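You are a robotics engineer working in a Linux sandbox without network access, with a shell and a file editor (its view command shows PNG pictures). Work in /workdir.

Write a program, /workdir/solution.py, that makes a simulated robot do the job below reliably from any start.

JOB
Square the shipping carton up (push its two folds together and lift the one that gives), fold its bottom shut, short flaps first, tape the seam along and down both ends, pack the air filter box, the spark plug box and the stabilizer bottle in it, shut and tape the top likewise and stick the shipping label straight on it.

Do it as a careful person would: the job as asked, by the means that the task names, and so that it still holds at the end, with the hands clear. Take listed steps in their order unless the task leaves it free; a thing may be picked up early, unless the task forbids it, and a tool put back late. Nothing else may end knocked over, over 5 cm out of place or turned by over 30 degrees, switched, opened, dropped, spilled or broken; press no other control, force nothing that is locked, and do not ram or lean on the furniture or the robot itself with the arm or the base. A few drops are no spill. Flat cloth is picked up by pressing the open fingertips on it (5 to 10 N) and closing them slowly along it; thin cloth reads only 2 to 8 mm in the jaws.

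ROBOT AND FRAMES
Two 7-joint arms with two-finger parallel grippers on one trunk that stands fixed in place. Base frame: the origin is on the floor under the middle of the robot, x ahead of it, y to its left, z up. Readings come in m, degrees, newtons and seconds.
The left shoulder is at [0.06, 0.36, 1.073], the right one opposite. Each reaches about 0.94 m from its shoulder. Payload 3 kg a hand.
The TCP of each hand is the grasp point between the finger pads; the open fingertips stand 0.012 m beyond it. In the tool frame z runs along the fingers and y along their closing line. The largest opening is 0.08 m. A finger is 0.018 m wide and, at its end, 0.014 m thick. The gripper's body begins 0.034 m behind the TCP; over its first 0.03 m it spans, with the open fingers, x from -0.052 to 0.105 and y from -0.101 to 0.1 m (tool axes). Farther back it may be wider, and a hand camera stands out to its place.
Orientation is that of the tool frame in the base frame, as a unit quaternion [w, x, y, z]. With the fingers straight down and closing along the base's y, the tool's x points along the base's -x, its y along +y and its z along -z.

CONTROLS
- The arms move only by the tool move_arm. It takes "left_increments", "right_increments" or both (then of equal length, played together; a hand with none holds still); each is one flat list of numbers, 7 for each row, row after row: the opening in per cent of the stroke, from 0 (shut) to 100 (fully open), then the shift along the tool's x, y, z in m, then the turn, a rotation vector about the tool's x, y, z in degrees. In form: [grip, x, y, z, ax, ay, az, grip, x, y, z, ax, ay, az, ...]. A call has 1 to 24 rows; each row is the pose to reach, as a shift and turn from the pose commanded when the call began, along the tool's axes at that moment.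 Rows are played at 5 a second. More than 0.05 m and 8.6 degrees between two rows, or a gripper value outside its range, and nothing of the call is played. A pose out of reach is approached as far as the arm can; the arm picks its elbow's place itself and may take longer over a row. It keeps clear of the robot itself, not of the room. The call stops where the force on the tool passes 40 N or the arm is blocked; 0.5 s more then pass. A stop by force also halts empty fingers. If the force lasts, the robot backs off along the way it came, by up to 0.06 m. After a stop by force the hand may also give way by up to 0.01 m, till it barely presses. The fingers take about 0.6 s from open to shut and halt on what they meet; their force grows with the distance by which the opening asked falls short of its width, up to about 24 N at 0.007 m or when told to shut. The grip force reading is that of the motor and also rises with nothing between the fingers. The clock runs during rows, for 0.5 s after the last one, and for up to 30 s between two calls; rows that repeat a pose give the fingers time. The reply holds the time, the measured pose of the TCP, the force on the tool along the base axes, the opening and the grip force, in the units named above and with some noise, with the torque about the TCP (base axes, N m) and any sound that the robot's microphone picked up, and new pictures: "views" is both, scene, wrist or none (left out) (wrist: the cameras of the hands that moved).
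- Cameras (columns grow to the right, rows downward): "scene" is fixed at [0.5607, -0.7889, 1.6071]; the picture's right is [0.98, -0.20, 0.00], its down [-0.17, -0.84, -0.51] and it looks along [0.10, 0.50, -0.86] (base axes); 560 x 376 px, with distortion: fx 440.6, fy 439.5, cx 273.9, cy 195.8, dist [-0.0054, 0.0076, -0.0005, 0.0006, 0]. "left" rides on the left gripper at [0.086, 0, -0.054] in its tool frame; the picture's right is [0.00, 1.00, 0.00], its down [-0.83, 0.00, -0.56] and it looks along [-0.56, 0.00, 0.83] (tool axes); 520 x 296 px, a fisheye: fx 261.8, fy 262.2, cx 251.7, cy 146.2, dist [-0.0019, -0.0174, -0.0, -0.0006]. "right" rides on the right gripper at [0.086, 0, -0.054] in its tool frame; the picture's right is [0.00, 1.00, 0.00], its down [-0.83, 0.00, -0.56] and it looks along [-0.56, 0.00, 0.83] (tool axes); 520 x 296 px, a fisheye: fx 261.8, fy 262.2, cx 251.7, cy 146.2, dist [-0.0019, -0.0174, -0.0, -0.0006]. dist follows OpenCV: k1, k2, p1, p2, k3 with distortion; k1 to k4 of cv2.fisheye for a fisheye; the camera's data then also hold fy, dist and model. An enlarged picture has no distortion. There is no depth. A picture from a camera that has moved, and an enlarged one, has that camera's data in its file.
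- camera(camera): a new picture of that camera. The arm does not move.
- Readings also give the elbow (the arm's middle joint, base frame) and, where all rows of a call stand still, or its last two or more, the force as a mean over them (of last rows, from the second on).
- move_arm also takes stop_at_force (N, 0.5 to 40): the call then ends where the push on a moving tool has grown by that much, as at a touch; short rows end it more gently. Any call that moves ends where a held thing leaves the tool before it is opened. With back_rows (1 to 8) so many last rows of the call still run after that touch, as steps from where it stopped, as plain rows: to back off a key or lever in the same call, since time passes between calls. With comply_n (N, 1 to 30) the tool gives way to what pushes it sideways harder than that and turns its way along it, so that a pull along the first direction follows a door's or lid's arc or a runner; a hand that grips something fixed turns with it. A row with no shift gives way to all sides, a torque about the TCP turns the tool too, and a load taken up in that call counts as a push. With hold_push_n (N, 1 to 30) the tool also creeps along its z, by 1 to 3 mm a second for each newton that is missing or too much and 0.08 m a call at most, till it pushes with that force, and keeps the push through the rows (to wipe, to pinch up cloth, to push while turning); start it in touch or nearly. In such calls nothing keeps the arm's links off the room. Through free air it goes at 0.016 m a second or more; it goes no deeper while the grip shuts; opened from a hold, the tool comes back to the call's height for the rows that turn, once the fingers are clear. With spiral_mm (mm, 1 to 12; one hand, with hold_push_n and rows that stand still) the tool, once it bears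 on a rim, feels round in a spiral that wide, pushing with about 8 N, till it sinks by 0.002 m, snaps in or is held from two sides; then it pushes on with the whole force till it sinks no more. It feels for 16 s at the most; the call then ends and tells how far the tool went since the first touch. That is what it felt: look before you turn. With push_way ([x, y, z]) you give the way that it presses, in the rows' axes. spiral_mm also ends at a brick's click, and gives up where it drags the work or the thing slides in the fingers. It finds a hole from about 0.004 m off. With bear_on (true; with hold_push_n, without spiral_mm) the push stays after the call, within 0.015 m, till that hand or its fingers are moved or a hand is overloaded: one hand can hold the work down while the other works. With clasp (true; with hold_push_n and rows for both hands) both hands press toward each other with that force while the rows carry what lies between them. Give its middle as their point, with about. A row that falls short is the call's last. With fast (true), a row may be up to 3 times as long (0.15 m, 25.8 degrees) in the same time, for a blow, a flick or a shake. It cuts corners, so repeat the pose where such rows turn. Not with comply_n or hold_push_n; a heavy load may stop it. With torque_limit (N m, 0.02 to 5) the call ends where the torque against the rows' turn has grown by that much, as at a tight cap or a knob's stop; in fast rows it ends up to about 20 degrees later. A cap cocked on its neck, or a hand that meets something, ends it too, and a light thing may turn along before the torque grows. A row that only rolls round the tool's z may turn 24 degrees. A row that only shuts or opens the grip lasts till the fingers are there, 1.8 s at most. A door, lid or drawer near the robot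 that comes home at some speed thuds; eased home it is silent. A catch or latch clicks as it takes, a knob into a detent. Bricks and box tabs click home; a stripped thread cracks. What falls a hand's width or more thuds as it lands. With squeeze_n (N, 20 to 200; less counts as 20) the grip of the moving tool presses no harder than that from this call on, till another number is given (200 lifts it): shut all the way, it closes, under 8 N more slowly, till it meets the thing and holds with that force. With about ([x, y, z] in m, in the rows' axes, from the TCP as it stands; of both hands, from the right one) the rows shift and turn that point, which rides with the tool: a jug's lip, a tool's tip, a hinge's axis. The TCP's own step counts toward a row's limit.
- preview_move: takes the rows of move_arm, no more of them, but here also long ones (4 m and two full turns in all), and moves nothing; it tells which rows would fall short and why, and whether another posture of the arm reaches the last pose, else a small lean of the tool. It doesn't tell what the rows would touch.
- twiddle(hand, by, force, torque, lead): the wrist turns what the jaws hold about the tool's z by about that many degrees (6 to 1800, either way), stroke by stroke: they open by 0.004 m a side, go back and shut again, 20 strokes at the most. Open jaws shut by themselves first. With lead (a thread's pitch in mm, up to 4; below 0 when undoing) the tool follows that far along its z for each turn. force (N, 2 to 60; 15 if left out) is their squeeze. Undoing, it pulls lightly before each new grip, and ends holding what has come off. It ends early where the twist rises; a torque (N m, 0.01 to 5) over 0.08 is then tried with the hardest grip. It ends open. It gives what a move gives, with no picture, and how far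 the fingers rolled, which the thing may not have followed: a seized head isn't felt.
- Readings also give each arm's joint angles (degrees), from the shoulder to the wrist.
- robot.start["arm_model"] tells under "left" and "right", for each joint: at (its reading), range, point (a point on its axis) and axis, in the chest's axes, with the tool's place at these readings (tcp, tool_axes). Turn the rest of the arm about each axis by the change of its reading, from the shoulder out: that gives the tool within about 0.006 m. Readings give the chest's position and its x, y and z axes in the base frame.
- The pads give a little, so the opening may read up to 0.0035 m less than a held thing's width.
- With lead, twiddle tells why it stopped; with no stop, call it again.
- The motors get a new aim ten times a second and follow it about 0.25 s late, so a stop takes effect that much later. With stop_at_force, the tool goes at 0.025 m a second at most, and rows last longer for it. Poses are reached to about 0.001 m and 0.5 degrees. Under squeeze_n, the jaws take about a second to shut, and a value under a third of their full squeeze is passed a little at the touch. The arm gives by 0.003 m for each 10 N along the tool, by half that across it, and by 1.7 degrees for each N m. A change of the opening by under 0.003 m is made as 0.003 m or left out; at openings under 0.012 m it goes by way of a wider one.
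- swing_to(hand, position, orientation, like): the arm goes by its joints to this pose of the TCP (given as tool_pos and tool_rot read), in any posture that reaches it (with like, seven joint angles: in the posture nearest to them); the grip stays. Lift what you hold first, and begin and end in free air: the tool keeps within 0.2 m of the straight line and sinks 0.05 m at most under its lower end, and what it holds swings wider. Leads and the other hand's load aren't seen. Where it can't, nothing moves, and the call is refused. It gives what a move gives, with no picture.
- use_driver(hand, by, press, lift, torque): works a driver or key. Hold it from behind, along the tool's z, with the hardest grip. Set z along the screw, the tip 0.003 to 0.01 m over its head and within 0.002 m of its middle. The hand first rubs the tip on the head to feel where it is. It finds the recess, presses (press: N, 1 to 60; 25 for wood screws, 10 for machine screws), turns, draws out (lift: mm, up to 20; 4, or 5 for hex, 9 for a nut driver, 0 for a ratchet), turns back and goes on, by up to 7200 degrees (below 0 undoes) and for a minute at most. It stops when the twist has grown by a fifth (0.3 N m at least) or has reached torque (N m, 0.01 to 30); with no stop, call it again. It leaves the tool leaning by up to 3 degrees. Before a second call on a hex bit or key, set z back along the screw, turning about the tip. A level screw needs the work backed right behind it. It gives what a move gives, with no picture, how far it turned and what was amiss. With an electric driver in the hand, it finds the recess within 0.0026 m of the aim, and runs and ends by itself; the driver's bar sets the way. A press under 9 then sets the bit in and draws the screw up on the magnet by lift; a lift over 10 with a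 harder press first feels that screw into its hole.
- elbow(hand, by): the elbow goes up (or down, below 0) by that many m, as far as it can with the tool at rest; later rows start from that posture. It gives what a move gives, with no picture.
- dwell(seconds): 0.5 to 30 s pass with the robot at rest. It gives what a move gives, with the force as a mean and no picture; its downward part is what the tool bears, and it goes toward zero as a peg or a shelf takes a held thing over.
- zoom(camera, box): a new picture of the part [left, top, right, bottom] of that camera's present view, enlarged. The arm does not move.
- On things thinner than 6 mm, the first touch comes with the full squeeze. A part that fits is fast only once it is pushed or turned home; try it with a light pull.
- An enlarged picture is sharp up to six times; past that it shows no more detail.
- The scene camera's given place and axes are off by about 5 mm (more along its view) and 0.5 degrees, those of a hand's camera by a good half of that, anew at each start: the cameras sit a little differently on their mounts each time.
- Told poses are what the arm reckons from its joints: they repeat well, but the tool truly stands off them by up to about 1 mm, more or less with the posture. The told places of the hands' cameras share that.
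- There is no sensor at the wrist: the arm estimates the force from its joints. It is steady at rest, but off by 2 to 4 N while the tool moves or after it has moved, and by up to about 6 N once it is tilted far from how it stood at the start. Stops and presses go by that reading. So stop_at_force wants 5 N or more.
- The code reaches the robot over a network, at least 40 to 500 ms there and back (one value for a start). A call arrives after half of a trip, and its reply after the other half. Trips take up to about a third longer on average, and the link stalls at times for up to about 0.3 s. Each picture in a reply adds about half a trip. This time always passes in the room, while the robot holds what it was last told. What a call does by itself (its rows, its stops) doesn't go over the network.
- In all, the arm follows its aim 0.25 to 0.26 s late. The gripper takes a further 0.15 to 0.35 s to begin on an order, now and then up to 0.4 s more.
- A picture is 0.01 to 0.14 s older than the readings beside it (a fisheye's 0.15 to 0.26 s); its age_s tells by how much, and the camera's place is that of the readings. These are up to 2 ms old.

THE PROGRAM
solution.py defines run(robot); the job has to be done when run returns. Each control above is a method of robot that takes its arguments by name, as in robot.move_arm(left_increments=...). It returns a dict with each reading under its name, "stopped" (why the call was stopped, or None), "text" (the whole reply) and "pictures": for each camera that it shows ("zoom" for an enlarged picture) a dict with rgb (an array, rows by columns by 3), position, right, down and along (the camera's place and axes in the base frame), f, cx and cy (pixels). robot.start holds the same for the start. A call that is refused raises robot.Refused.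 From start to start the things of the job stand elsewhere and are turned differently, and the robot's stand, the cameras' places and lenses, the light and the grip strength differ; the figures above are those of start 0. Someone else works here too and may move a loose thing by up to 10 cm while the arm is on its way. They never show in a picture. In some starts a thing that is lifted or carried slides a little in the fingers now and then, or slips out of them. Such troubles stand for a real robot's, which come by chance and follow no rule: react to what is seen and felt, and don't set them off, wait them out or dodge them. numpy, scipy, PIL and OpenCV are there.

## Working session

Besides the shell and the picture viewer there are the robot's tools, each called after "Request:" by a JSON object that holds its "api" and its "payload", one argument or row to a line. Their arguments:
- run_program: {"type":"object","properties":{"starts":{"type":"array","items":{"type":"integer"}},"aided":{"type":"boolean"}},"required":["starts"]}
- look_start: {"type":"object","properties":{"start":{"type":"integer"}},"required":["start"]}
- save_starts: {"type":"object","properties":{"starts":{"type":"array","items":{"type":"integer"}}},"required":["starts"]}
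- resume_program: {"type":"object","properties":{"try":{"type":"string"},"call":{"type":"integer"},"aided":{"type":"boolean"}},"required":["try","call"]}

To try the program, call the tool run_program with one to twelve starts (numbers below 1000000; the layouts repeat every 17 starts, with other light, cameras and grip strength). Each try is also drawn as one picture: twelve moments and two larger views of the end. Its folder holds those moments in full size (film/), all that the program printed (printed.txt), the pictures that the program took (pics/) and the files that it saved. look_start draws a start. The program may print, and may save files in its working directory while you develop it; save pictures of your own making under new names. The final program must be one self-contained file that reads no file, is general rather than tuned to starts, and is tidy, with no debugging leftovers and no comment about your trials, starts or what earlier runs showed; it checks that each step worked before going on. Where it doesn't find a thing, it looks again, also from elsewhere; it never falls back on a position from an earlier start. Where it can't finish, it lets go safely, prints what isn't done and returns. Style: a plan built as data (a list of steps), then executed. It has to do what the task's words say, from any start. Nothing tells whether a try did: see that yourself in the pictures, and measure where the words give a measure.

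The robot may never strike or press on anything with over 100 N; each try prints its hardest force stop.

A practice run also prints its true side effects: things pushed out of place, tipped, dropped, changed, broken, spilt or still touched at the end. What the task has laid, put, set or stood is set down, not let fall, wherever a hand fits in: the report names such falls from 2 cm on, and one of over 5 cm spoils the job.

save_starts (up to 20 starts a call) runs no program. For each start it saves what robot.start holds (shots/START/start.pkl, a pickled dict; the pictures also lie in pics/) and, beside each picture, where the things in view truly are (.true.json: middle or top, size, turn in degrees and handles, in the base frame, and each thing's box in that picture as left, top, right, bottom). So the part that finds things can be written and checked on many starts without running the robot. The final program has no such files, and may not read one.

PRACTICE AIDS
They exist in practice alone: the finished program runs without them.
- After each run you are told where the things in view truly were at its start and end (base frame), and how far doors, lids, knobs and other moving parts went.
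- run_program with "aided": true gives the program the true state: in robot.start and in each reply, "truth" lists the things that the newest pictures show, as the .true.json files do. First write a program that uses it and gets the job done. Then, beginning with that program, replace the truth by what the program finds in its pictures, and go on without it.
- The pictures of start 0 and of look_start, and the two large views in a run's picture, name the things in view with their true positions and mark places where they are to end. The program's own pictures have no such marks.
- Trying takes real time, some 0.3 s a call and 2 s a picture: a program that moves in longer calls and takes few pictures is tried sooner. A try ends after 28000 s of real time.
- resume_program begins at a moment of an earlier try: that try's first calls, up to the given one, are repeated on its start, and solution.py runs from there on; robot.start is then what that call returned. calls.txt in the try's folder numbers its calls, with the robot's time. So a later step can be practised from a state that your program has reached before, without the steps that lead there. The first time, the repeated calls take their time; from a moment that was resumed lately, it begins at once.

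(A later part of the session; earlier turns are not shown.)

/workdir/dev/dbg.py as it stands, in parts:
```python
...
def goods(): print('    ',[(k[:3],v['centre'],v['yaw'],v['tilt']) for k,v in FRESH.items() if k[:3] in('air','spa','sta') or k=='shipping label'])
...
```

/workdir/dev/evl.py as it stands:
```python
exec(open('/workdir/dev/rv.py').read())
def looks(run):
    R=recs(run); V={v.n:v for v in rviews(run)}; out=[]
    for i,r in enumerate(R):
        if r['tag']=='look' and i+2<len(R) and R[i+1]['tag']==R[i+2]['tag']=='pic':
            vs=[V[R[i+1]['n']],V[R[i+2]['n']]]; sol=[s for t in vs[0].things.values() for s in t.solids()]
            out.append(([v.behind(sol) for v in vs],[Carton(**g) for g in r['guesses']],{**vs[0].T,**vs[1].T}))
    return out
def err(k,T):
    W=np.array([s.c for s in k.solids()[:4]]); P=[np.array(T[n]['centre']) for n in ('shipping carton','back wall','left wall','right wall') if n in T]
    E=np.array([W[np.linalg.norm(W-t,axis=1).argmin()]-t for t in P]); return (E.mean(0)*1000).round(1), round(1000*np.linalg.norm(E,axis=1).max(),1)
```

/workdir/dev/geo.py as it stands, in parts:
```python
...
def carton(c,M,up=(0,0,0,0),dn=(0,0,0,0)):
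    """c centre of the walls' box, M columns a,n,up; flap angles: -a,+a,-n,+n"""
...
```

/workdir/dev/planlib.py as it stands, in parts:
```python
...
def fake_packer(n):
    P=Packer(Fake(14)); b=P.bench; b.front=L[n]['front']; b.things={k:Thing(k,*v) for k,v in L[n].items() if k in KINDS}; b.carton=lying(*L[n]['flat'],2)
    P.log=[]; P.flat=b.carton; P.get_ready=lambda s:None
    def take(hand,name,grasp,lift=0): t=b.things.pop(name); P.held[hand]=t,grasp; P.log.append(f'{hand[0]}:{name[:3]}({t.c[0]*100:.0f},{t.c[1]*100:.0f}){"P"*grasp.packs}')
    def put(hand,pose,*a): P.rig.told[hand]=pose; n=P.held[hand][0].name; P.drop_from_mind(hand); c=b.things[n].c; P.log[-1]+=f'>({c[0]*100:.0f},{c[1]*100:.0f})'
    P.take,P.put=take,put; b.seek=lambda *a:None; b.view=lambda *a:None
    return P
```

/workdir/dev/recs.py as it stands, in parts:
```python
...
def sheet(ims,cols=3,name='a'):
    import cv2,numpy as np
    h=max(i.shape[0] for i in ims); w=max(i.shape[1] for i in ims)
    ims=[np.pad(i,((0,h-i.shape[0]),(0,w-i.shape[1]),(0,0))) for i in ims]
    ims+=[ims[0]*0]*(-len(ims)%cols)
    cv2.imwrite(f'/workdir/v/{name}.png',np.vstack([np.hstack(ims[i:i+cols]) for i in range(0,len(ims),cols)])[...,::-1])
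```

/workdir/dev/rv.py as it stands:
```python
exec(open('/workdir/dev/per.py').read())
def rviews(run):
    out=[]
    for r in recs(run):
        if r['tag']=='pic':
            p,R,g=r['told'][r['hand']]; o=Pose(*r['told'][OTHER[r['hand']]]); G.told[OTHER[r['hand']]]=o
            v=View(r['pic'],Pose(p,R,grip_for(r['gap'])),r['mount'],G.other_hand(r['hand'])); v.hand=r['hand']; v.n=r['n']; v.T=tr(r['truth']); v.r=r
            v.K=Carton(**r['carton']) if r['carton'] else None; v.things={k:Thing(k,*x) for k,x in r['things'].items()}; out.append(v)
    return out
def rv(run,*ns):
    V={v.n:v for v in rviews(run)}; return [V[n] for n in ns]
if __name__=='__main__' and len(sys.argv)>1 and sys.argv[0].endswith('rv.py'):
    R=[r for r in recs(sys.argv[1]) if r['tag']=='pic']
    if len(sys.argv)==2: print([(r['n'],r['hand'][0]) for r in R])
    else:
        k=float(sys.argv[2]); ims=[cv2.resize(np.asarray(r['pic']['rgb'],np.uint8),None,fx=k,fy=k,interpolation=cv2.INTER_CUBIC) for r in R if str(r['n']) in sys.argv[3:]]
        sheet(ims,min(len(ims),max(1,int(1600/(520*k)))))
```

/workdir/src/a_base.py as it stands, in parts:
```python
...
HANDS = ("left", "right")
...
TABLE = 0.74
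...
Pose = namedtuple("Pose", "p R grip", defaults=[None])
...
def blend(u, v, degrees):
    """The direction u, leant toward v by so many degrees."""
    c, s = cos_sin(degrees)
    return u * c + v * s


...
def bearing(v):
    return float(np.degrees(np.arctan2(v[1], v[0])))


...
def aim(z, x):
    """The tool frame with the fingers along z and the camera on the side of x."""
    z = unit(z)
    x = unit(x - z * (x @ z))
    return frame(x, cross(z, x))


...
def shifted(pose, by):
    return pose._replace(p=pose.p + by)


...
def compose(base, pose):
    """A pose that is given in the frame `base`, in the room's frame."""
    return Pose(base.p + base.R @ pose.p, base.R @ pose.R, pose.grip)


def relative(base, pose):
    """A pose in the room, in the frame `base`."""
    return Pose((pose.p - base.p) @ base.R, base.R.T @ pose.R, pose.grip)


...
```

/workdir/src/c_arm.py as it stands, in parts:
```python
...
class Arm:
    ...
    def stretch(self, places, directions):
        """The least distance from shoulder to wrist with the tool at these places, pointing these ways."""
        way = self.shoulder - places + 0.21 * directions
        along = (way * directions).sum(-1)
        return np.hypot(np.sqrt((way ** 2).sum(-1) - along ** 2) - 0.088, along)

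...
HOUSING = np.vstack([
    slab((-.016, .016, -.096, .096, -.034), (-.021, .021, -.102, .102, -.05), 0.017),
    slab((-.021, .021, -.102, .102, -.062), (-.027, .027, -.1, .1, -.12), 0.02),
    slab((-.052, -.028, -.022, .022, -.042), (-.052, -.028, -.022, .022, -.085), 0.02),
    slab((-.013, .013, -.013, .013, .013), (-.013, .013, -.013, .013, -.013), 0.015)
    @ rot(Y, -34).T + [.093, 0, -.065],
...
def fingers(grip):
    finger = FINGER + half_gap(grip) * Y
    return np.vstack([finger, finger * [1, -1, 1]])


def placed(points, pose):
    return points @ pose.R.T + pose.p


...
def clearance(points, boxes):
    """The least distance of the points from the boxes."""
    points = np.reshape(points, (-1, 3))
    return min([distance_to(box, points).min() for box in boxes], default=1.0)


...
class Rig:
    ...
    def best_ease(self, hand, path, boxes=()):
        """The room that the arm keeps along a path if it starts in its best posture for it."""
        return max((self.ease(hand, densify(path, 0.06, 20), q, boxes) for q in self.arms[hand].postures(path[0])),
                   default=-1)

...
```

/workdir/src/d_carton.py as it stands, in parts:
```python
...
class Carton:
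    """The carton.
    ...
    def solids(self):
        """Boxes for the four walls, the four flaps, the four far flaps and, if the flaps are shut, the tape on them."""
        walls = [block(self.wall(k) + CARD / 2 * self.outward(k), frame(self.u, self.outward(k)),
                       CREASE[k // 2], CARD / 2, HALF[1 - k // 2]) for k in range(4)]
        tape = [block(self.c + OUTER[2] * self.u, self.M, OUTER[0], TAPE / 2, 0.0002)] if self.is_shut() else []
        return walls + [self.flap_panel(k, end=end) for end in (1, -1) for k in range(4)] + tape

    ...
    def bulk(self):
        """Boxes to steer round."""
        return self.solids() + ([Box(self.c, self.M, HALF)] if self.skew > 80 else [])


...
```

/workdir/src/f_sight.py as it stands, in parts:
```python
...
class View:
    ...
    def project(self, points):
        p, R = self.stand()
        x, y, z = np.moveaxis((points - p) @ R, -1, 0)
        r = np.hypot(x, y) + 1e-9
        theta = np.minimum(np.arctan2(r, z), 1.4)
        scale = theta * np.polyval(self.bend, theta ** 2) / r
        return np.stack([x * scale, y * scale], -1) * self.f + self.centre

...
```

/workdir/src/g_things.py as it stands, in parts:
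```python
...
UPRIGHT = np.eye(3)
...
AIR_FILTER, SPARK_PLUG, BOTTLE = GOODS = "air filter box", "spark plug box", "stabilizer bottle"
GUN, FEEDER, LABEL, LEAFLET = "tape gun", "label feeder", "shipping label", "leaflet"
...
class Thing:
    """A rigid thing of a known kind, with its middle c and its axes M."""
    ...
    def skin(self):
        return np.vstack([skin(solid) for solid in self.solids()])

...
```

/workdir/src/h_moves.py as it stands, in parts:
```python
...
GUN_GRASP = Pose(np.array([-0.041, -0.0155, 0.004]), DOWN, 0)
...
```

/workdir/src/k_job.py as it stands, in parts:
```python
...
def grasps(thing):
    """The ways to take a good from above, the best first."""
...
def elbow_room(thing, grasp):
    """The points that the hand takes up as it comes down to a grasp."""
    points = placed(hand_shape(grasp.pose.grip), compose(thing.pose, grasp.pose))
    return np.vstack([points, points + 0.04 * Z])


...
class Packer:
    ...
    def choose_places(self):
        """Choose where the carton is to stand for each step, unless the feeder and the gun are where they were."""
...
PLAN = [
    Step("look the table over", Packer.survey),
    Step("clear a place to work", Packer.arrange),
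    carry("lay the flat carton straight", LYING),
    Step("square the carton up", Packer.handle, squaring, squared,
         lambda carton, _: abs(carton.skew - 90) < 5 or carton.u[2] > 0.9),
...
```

```bash
cd /workdir; sed -n '246,251p;259,262p' runs/074_start10/trace.txt | cut -c1-130; echo; sed -n '134,176p' runs/074_start0/trace.txt | cut -c1-130; grep -n "heard" runs/074_start0/log.txt | cut -c1-80; grep -h "taken gap" runs/074_start*/log.txt | tr '\n' ' '; head -c 600 runs/074_start10/calls.txt; sed -n '250p' runs/074_start10/calls.txt | cut -c1-400
```

```text
246 610.8 move | l [0.8038 0.1069 0.8391] F[0 0 1] g80.0 | r [ 0.5331 -0.4269  1.0903] F[-1 -1 -1] g80.0
247 610.8 came | l [0.8038 0.1069 0.8391] F[0 0 1] g80.0 | r [ 0.5331 -0.4269  1.0903] F[-1 -1 -1] g80.0
248 612.4 move | l [0.8031 0.1063 0.7939] F[0 1 2] g80.0 | r [ 0.533  -0.4268  1.0903] F[-1  0 -1] g80.0
249 614.2 move | l [0.8032 0.1067 0.769 ] F[0 0 1] g80.0 | r [ 0.5331 -0.4268  1.0903] F[-1  0 -1] g80.0
250 616.2 move | l [0.8039 0.1073 0.7743] F[-3  2  9] g41.4 | r [ 0.5327 -0.4268  1.0905] F[-1  0 -2] g80.0
251 618.6 move | l [0.8039 0.1076 0.7742] F[0 0 0] g61.0 | r [ 0.5331 -0.4268  1.0903] F[ 0  0 -2] g80.0
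259 633.5 came | l [0.8088 0.0999 0.8395] F[-1  1  1] g79.8 | r [ 0.5335 -0.4269  1.0904] F[0 0 0] g80.0
260 635.1 move | l [0.8089 0.0991 0.7939] F[-1  1  1] g79.8 | r [ 0.5335 -0.4269  1.0904] F[0 0 0] g80.0
261 636.9 move | l [0.8089 0.0984 0.769 ] F[1 1 2] g79.8 | r [ 0.5335 -0.427   1.0904] F[0 0 0] g80.0
262 638.8 move | l [0.8097 0.0994 0.7731] F[1 0 6] g39.0 | r [ 0.5333 -0.427   1.0905] F[0 0 0] g80.0

134 382.2 move | l [ 0.52   -0.0928  1.1649] F[-2  1  1] g80.0 | r [ 0.7217 -0.7166  0.8332] F[ 0  1 -6] g22.0
135 385.6 move | l [ 0.5747 -0.3057  1.0199] F[-1  1  2] g80.0 | r [ 0.7214 -0.7167  0.8328] F[ 0  2 -4] g22.0
136 390.4 move | l [ 0.575  -0.3063  0.9344] F[-1  0 11] g34.8 | r [ 0.7214 -0.7165  0.833 ] F[ 0  2 -4] g22.0
137 395.9 move | l [ 0.575  -0.3065  0.9338] F[-1  1 10] g35.0 | r [ 0.7905 -0.3086  1.1379] F[ 0  2 -3] g22.0
138 395.9 came | l [ 0.575  -0.3065  0.9338] F[-1  1 10] g35.0 | r [ 0.7905 -0.3086  1.1379] F[ 0  2 -3] g22.0
139 397.8 move | l [ 0.575  -0.3065  0.9338] F[-2  0 10] g35.0 | r [ 0.7907 -0.308   1.0657] F[ 0  1 -2] g22.0
140 399.4 move | l [ 0.575  -0.3065  0.9338] F[-1  0 10] g35.0 | r [ 0.7815 -0.3086  1.0665] F[ 0  1 -1] g22.0
141 400.8 move | l [ 0.575  -0.3065  0.9338] F[-2  0 10] g35.0 | r [ 0.7784 -0.3082  1.0661] F[ 1  3 -4] g22.0
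142 402.1 move | l [ 0.575  -0.3065  0.9338] F[-2  0 10] g35.0 | r [ 0.7752 -0.3084  1.0665] F[ 1  2 -1] g22.0
143 403.6 move | l [ 0.575  -0.3065  0.9338] F[-2  0 10] g35.0 | r [ 0.7728 -0.3087  1.0665] F[ 3  3 -2] g22.0
144 404.9 move | l [ 0.5749 -0.3065  0.9337] F[-2  0 10] g35.0 | r [ 0.7718 -0.3084  1.0661] F[ 5  2 -1] g22.0
145 406.7 move | l [ 0.5749 -0.3065  0.9337] F[-2  0 10] g35.0 | r [ 0.7716 -0.3092  1.0856] F[ 3  2 -3] g22.0
146 409.3 move | l [ 0.5749 -0.3065  0.9337] F[-2  0 10] g35.0 | r [ 0.767  -0.3086  1.1236] F[ 1  2 -2] g22.0
147 411.3 move | l [ 0.5749 -0.3064  0.9337] F[-2  1 10] g35.0 | r [ 0.7489 -0.3087  1.1239] F[ 0  2 -1] g22.0
148 412.7 move | l [ 0.5749 -0.3064  0.9337] F[-2  1 10] g35.0 | r [ 0.7488 -0.3089  1.1212] F[ 0  2 -2] g22.0
149 414.1 move | l [ 0.5749 -0.3064  0.9337] F[-2  0 10] g35.0 | r [ 0.7486 -0.3086  1.1177] F[ 1  0 -2] g22.0
150 415.4 move | l [ 0.5749 -0.3064  0.9337] F[-2  1 10] g35.0 | r [ 0.7483 -0.3086  1.1153] F[ 1  1 -3] g22.0
151 416.8 move | l [ 0.5749 -0.3064  0.9337] F[-2  1 10] g35.0 | r [ 0.7482 -0.3086  1.1124] F[ 0  1 -2] g22.0
152 418.2 move | l [ 0.5749 -0.3064  0.9337] F[-2  1 10] g35.0 | r [ 0.7492 -0.3087  1.1091] F[ 1  1 -2] g22.0
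153 419.6 move | l [ 0.5749 -0.3064  0.9336] F[-2  0 10] g35.2 | r [ 0.7491 -0.3085  1.1066] F[0 2 2] g22.0
154 421.0 move | l [ 0.5749 -0.3064  0.9336] F[-2  0 10] g35.2 | r [ 0.749  -0.3087  1.1064] F[1 1 6] g22.0
155 422.4 move | l [ 0.5749 -0.3062  0.9336] F[-2  1 10] g35.2 | r [ 0.7485 -0.3091  1.1059] F[ 1  1 10] g22.0
156 427.2 move | l [ 0.5749 -0.3064  0.9336] F[-2  0 10] g35.2 | r [ 0.6533 -0.3087  1.1054] F[3 2 8] g22.0
157 432.6 move | l [ 0.6253 -0.2459  0.9547] F[0 4 1] g80.0 | r [ 0.653  -0.3091  1.1089] F[-1 -2 20] g22.0
158 434.8 move | l [ 0.6259 -0.248   0.9332] F[ 0  0 21] g80.0 | r [ 0.6525 -0.308   1.1085] F[ 0  1 17] g22.0
159 439.0 move | l [ 0.6259 -0.2485  0.9334] F[ 0 -1 22] g80.0 | r [ 0.549  -0.3094  1.1039] F[ 7  2 -2] g25.3
160 443.2 move | l [ 0.6264 -0.2481  0.9334] F[ 1  0 22] g80.0 | r [ 0.4522 -0.3094  1.088 ] F[ 2  2 -3] g22.0
161 447.3 move | l [ 0.6264 -0.248   0.9334] F[ 0  0 23] g80.0 | r [ 0.3829 -0.3095  1.0256] F[ 0  1 -4] g22.0
162 449.1 move | l [ 0.6263 -0.2481  0.9334] F[ 0  0 23] g80.0 | r [ 0.3812 -0.31    1.011 ] F[ 1  2 -3] g22.0
163 450.5 move | l [ 0.6262 -0.2482  0.9334] F[ 0  0 23] g80.0 | r [ 0.3839 -0.31    1.0112] F[-1  2 -3] g22.0
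164 451.9 move | l [ 0.6262 -0.2481  0.9334] F[ 0  0 23] g80.0 | r [ 0.3849 -0.3093  1.0119] F[-4  1 -3] g22.0
165 453.7 move | l [ 0.6262 -0.2481  0.9334] F[ 0  0 23] g80.0 | r [ 0.385  -0.3091  0.9932] F[-3  2 -1] g22.0
166 456.7 move | l [ 0.6263 -0.2481  0.9334] F[ 0  0 23] g80.0 | r [ 0.4131 -0.3095  1.0179] F[-2  1 -3] g22.0
167 458.6 move | l [ 0.6262 -0.2481  0.9334] F[ 0  0 22] g80.0 | r [ 0.4286 -0.3096  1.0281] F[-2  1 -1] g22.0
168 460.4 move | l [ 0.6262 -0.2481  0.9334] F[ 0  0 22] g80.0 | r [ 0.4393 -0.3096  1.0342] F[-5  3  0] g22.0
169 462.8 move | l [ 0.6262 -0.2482  0.9334] F[-1 -1 22] g80.0 | r [ 0.3994 -0.3094  1.1199] F[ 1  2 -3] g22.0
170 465.0 move | l [ 0.6241 -0.1881  1.0145] F[ 0 -3  0] g80.0 | r [ 0.3999 -0.3094  1.1195] F[ 2  1 -3] g22.0
171 468.5 move | l [ 0.6239 -0.1882  1.0146] F[ 0 -1  0] g80.0 | r [ 0.657  -0.6354  1.019 ] F[ 1  1 -3] g22.0
172 471.4 move | l [ 0.624  -0.1882  1.0145] F[-1 -1  1] g80.0 | r [ 0.7218 -0.7171  0.8135] F[ 0  2 -4] g22.0
173 472.4 move | l [ 0.624  -0.1883  1.0144] F[-1 -1  1] g80.0 | r [ 0.7223 -0.7172  0.7911] F[-1  1 -4] g22.0
174 474.0 move | l [ 0.6239 -0.1881  1.0144] F[-1 -1  1] g80.0 | r [ 0.7226 -0.7177  0.7748] F[-1  3 -2] g22.0
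175 476.0 move | l [ 0.6239 -0.1882  1.0145] F[-1 -1  1] g80.0 | r [ 0.7216 -0.7174  0.7738] F[-1  2  0] g56.0
176 477.8 move | l [ 0.6238 -0.1882  1.0145] F[-1 -1  1] g80.0 | r [ 0.7219 -0.7171  0.844 ] F[-2  2 -2] g56.0
41:[164 452s]    ** heard: rip
43:[165 454s]    ** heard: rip
44:[168 460s]    ** heard: snap
[22 77s]    taken gap 25.0 [40 126s]    taken gap 52.0 [134 382s]    taken gap 22.0 [23 72s]    taken gap 23.4 [35 93s]    taken gap 24.0 [141 362s]    taken gap 22.1 [23 84s]    taken gap 51.0 [35 112s]    taken gap 24.5 [129 404s]    taken gap 22.0 [139 425s]    taken gap 22.0 [190 554s]    taken gap 22.0 [263 754s]    taken gap 50.5 [277 789s]    taken gap 50.3 [23 81s]    taken gap 51.7 1 3.0 s move_arm
2 4.8 s move_arm
3 4.9 s camera
4 8.5 s move_arm
5 8.6 s camera
6 14.1 s move_arm
7 14.2 s camera
8 17.8 s move_arm
9 17.9 s camera
10 20.7 s move_arm
11 25.7 s move_arm
12 25.8 s camera
13 30.1 s move_arm
14 30.1 s camera
15 34.0 s move_arm
16 34.1 s camera
17 60.5 s move_arm
18 64.3 s move_arm
19 64.4 s camera
20 66.0 s move_arm
21 67.8 s move_arm
22 69.8 s move_arm
23 71.6 s move_arm
24 74.9 s move_arm
25 75.7 s move_arm
26 77.3 s move_arm
27 79.3 s move_arm
28 81.1 s move_arm
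29 81.2 s camera
30 85.4 s move_arm
31 85.5 s camera
32 87.0 s move_arm
33 88.7 s move_arm
34 90.9250 616.2 s move_arm
```

View /workdir/runs/074_start0/film.png

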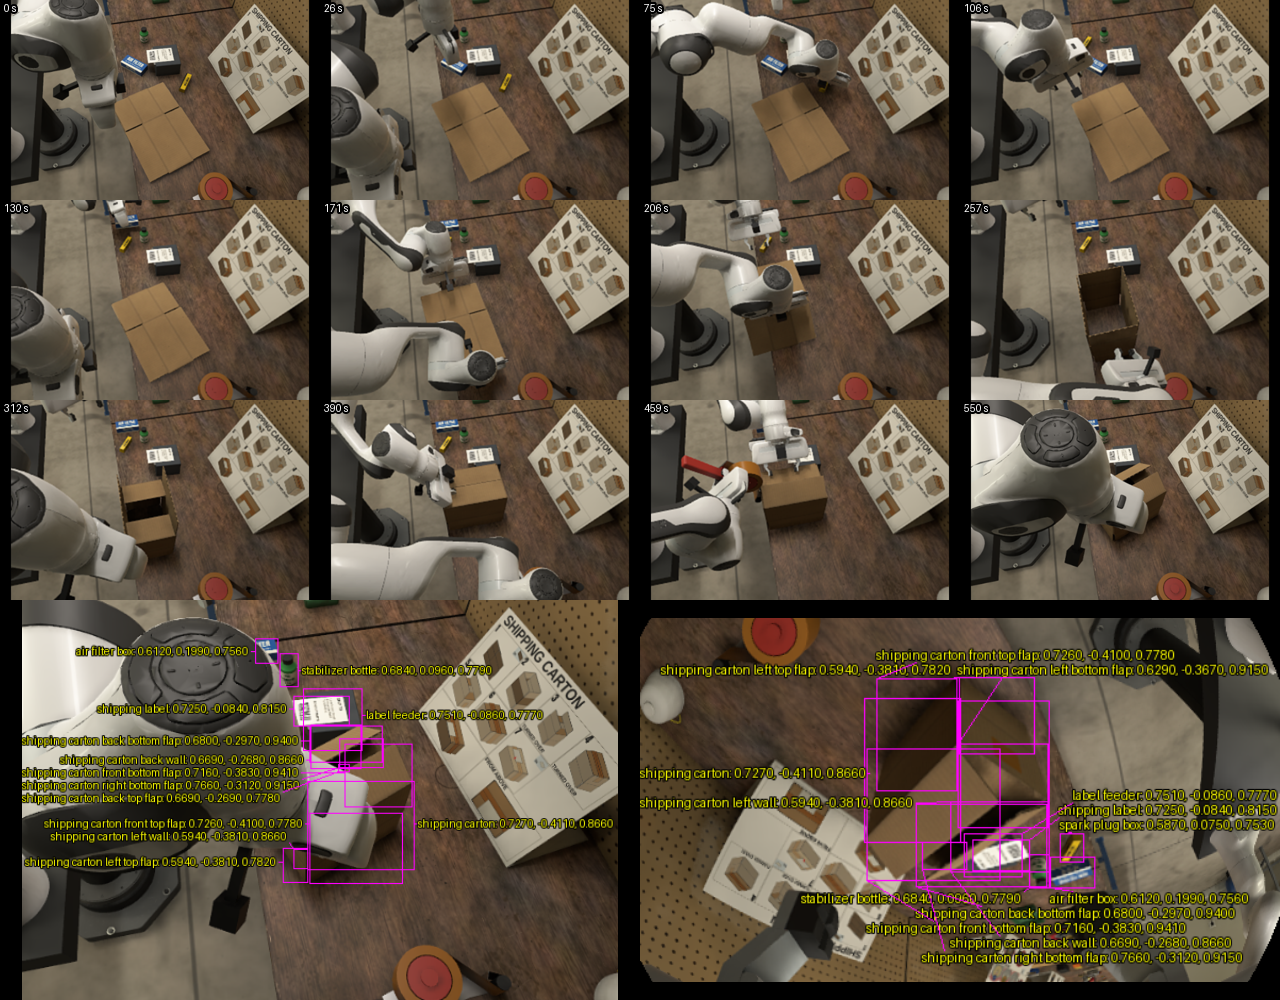

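```bash
cd /workdir; cat dev/recs.py; cat > /tmp/e.py <<'E'
exec(open('/workdir/dev/evl.py').read())
ims=[]
for run in ('074_start0','074_start10','074_start4','073_start14'):
    V=rviews(run)
    for v in V:
        if v.hand=='left' and v.r['told']['right'][2]==0 and len([1 for i in ims])<9:
            p,R,_=v.r['told']['right']; g=compose(Pose(p,R),relative(GUN_GRASP,Pose(0*X,UPRIGHT))); T=Thing(GUN,g.p,g.R)
            im=np.clip(v.rgb*(210/np.percentile(v.rgb,97)),0,255).astype(np.uint8); im=cv2.resize(im,None,fx=1.5,fy=1.5,interpolation=cv2.INTER_CUBIC)
            for u,w in (v.project(np.vstack([skin(s) for s in T.solids()]))+.5)*1.5-.5: cv2.circle(im,(int(u),int(w)),1,(0,255,255),-1)
            ims.append(im); print(run,v.n,[ (k,t['centre'],t['yaw'],t['tilt']) for k,t in v.T.items() if 'gun' in k],g.p)
            if run!='074_start4': break
sheet(ims[:4],2)
E
python3 /tmp/e.py; grep -n "heard\|feel\|TROUBLE\|==" runs/074_start4/log.txt | cut -c1-150
```

```text
import pickle,glob
def recs(run):
    out=[]
    with open(glob.glob(f'/workdir/runs/{run}*/rec.pkl')[0] if '/' not in run else run,'rb') as f:
        while True:
            try: out.append(pickle.load(f))
            except EOFError: return out
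def sheet(ims,cols=3,name='a'):
    import cv2,numpy as np
    h=max(i.shape[0] for i in ims); w=max(i.shape[1] for i in ims)
    ims=[np.pad(i,((0,h-i.shape[0]),(0,w-i.shape[1]),(0,0))) for i in ims]
    ims+=[ims[0]*0]*(-len(ims)%cols)
    cv2.imwrite(f'/workdir/v/{name}.png',np.vstack([np.hstack(ims[i:i+cols]) for i in range(0,len(ims),cols)])[...,::-1])
074_start0 138 [('red tape gun', [0.813, -0.289, 1.107], 66.0, 111)] [ 0.813 -0.305  1.1  ]
074_start10 145 [('red tape gun', [0.824, -0.241, 1.1], 1.0, 90)] [ 0.822 -0.242  1.1  ]
074_start4 143 [('red tape gun', [0.821, -0.282, 1.101], 2.0, 90)] [ 0.819 -0.282  1.101]
073_start14 133 [('red tape gun', [0.84, -0.218, 1.102], -3.0, 90)] [ 0.839 -0.218  1.101]
1:[0 0s] == 0 look the table over  cpu0
10:[16 42s] == 1 clear a place to work  cpu19
21:[41 124s] == 2 lay the flat carton straight  cpu30
23:[50 150s] == 3 square the carton up  cpu31
25:[72 227s] == 4 stand it bottom up  cpu32
27:[88 276s] == 5 fold the short bottom flaps in  cpu34
29:[100 321s] == 6 turn the carton to fold the long bottom flaps  cpu36
31:[112 353s] == 7 fold the long bottom flaps over them  cpu37
33:[123 389s] == 8 tape the bottom seam  cpu38
40:[151 455s]    ** heard: rip
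41:[154 461s]    feel 18.0 [ 5. -5. -3.]
42:[155 463s]    ** heard: rip
43:[161 475s]    ** heard: rip
44:[162 477s]    feel 6.6 [ 0. -6.  7.]
45:[163 482s]    ** heard: rip, rip, rip
46:[166 495s]    ** heard: rip, rip, rip
47:[167 500s]    ** heard: rip
48:[172 512s]    ** heard: rip
49:[173 514s]    feel 10.5 [-7. -5. -0.]
50:[174 516s]    ** heard: rip
51:[176 522s]    ** heard: snap
58:[198 570s] == 9 tip it on one end  cpu42
60:[212 618s] == 10 stand it on its bottom  cpu43
62:[224 648s] == 11 spread the short top flaps  cpu44
64:[234 676s] == 12 turn the carton for packing  cpu46
66:[247 709s] == 13 spread the long top flaps  cpu48
68:[257 736s] == 14 pack the air filter box  cpu49
```

View /workdir/v/a.png

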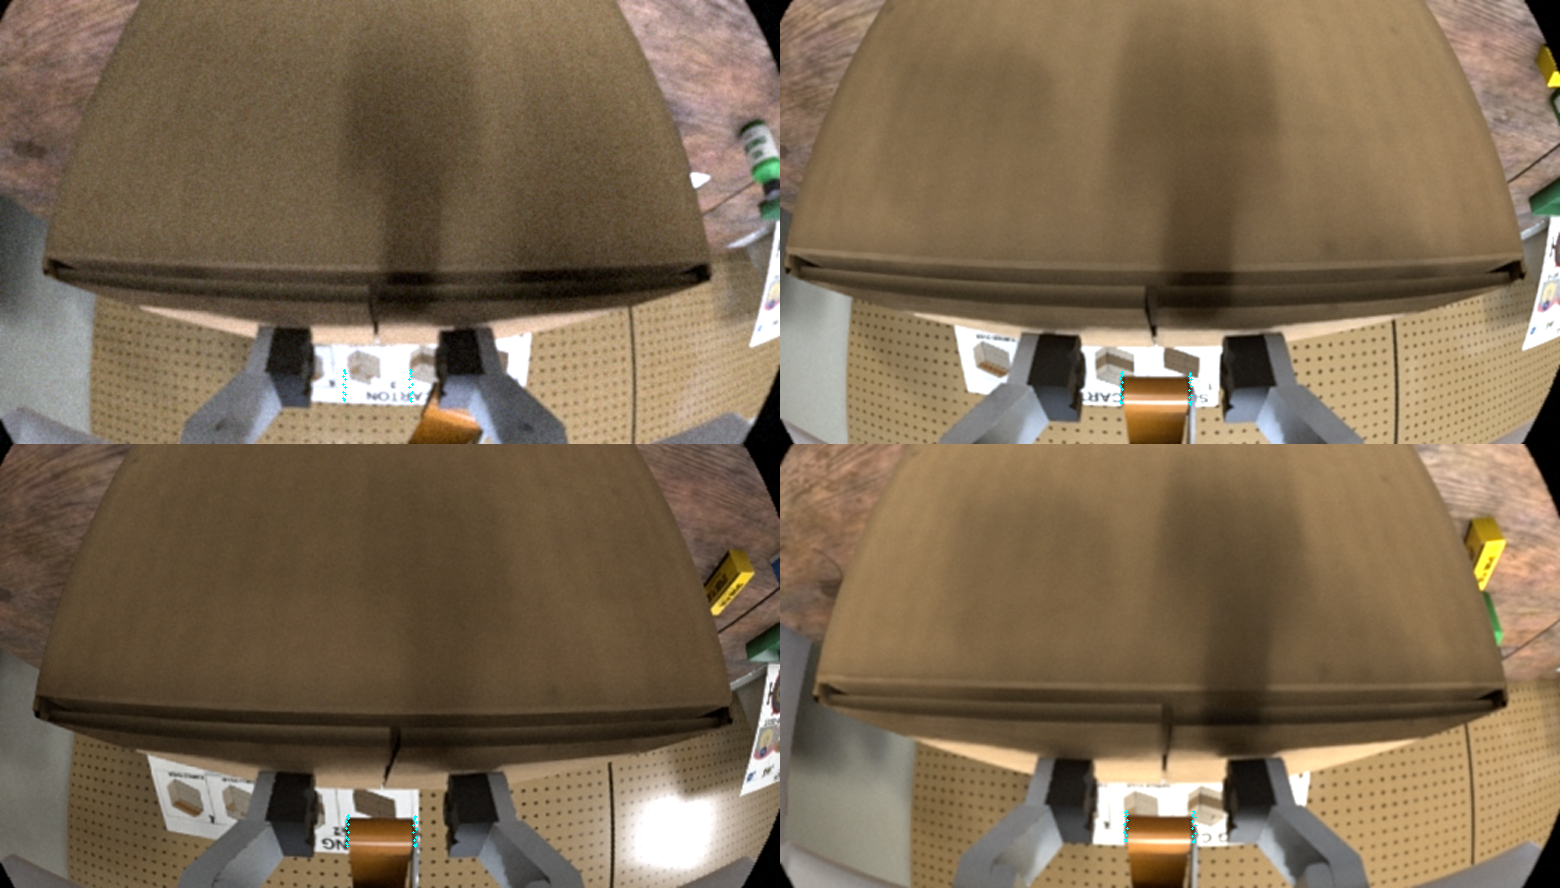

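```bash
cd /workdir; cat dev/off.py dev/planlib.py /tmp/t.py
```

```text
import glob,pickle,time
exec(''.join(open(f).read() for f in sorted(glob.glob('/workdir/src/[a-z]_*.py'))))
np.set_printoptions(precision=3, suppress=True, linewidth=170)
class Fake:
    class Refused(Exception): pass
    def __init__(s,n): s.start=pickle.load(open(f'/workdir/shots/{n}/start.pkl','rb'))
G=Rig(Fake(14))
def feas(h,poses,boxes=(),q=False):
    d=densify(poses); o=[(round(G.ease(h,d,q0,list(boxes))),tuple(int(v) for v in q0.round())) for q0 in G.arms[h].postures(poses[0])]
    b=max(o,default=(-9,None)); return b if q else b[0]
def clr(poses,boxes): return round(1000*min(clearance(placed(hand_shape(p.grip),p),boxes) for p in densify(poses)))
def low(poses): return round(min(placed(hand_shape(p.grip),p)[:,2].min() for p in densify(poses)),3)
exec(open('/workdir/dev/per.py').read())
L=pickle.load(open('/workdir/dev/layouts.pkl','rb'))
def fake_packer(n):
    P=Packer(Fake(14)); b=P.bench; b.front=L[n]['front']; b.things={k:Thing(k,*v) for k,v in L[n].items() if k in KINDS}; b.carton=lying(*L[n]['flat'],2)
    P.log=[]; P.flat=b.carton; P.get_ready=lambda s:None
    def take(hand,name,grasp,lift=0): t=b.things.pop(name); P.held[hand]=t,grasp; P.log.append(f'{hand[0]}:{name[:3]}({t.c[0]*100:.0f},{t.c[1]*100:.0f}){"P"*grasp.packs}')
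    def put(hand,pose,*a): P.rig.told[hand]=pose; n=P.held[hand][0].name; P.drop_from_mind(hand); c=b.things[n].c; P.log[-1]+=f'>({c[0]*100:.0f},{c[1]*100:.0f})'
    P.take,P.put=take,put; b.seek=lambda *a:None; b.view=lambda *a:None
    return P
exec(open('/workdir/dev/planlib.py').read())
for n in map(int,sys.argv[1:]):
    t0=time.time(); P=fake_packer(n)
    try:
        P.arrange(None); P.log.append('|')
        for s in PLAN[2:]:
            if s.action is Packer.pack: P.pack(s)
            elif s.strokes and s.action is Packer.handle or s.action is Packer.tape: P.bench.carton=P.outcome(s,P.bench.carton)
            if len(P.sweeps)>1: P.sweeps.pop(s,None)
    except Trouble as e: P.log.append(str(e))
    print(n,f'{time.time()-t0:.0f}s',*P.log,flush=True)
```

```bash
cd /workdir
cat >> dev/planlib.py <<'E'
def state_packer(run,step):
    st=pickle.load(open(glob.glob(f'/workdir/runs/{run}*')[0]+f'/state{step:02d}.pkl','rb')); P=fake_packer(14); b=P.bench; K=lambda d: Carton(**d) if d else None
    b.carton,b.front,P.open_carton,P.flat,P.fixed=K(st['carton']),st['front'],K(st['open']),K(st['flat']),st['fixed']
    b.things={n:Thing(n,*v) for n,v in st['things'].items()}
    P.places={PLAN[i]:K(d) for i,d in st['places'].items()}; P.sweeps={PLAN[i]:None if p is None else np.float64(p) for i,p in st['sweeps'].items()}
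    return P
E
sed -i 's/b.seek=lambda \*a:None;/b.seek=b.review=lambda *a:None;/' dev/planlib.py
cat > /tmp/e.py <<'E'
exec(open('/workdir/dev/planlib.py').read())
# droop stop
for lean in (0,10,15,18,20,22,25):
    g=Pose(GUN_GRASP.p,aim(-blend(Z,-X,lean),-X),28); h=Thing(GUN,0*X,UPRIGHT).solids()
    print(lean,round(1000*clearance(placed(HOUSING,g),h[:1]),1),round(1000*clearance(placed(HOUSING,g),h[1:]),1),round(1000*clearance(placed(fingers(70),g),h[1:]),1),round(placed(fingers(70),g)[:,2].min()+.029,4))
P=state_packer('074_start9',1); b=P.bench
P.choose_places()
t=b.things[SPARK_PLUG]; print(t.c,bearing(t.M[:,0]),b.front)
for s,k in P.places.items(): print(s.goal,k.c,round(k.yaw))
boxes=b.solids(SPARK_PLUG,AIR_FILTER)+b.carton.bulk()
for i,g in enumerate(grasps(t)):
    for hand in HANDS:
        pose,points=compose(t.pose,g.pose),elbow_room(t,g); st=P.rig.arms[hand].stretch(pose.p,pose.R[:,2])
        if st<0.715: print(i,hand,round(float(st),3),round(points[:,2].min()-TABLE,4),round(clearance(points,boxes),4),P.rig.best_ease(hand,[shifted(pose,0.07*Z),pose],boxes),pose.R[:,2].round(2))
E
python3 /tmp/e.py | head -90
```

```text
0 20.0 16.0 14.5 0.0207
10 15.5 21.4 12.5 0.0193
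15 6.4 24.1 11.7 0.0188
18 0.8 25.7 11.2 0.0185
20 -2.9 26.8 10.9 0.0184
22 -4.9 27.9 10.6 0.0182
25 -4.7 29.5 10.2 0.018
[ 0.92  -0.176  0.753] 42.94144230496531 0.5790000008046627
lay the flat carton straight [ 0.66  -0.31   0.746] -80
stand it bottom up [ 0.66  -0.35   0.867] -90
turn the carton to fold the long bottom flaps [ 0.7   -0.22   0.867] -5
tip it on one end [ 0.65  -0.3    0.853] 0
stand it on its bottom [ 0.67  -0.23   0.792] -90
turn the carton for packing [ 0.71  -0.19   0.792] 5
turn the carton to fold the short top flaps [ 0.68  -0.26   0.792] -85
turn the carton to fold the long top flaps [ 0.7   -0.19   0.792] -5
44 right 0.706 0.0128 0.0501 -1 [ 0.39  0.36 -0.85]
46 right 0.706 0.0128 0.0501 -1 [ 0.39  0.36 -0.85]
108 right 0.713 -0.0004 0.0622 -1 [ 0.53  0.21 -0.82]
110 right 0.713 0.0011 0.0622 -1 [ 0.53  0.21 -0.82]
140 right 0.694 -0.0004 0.0429 11.54029342420074 [ 0.53  0.21 -0.82]
142 right 0.694 0.0011 0.0429 11.54029342420074 [ 0.53  0.21 -0.82]
```

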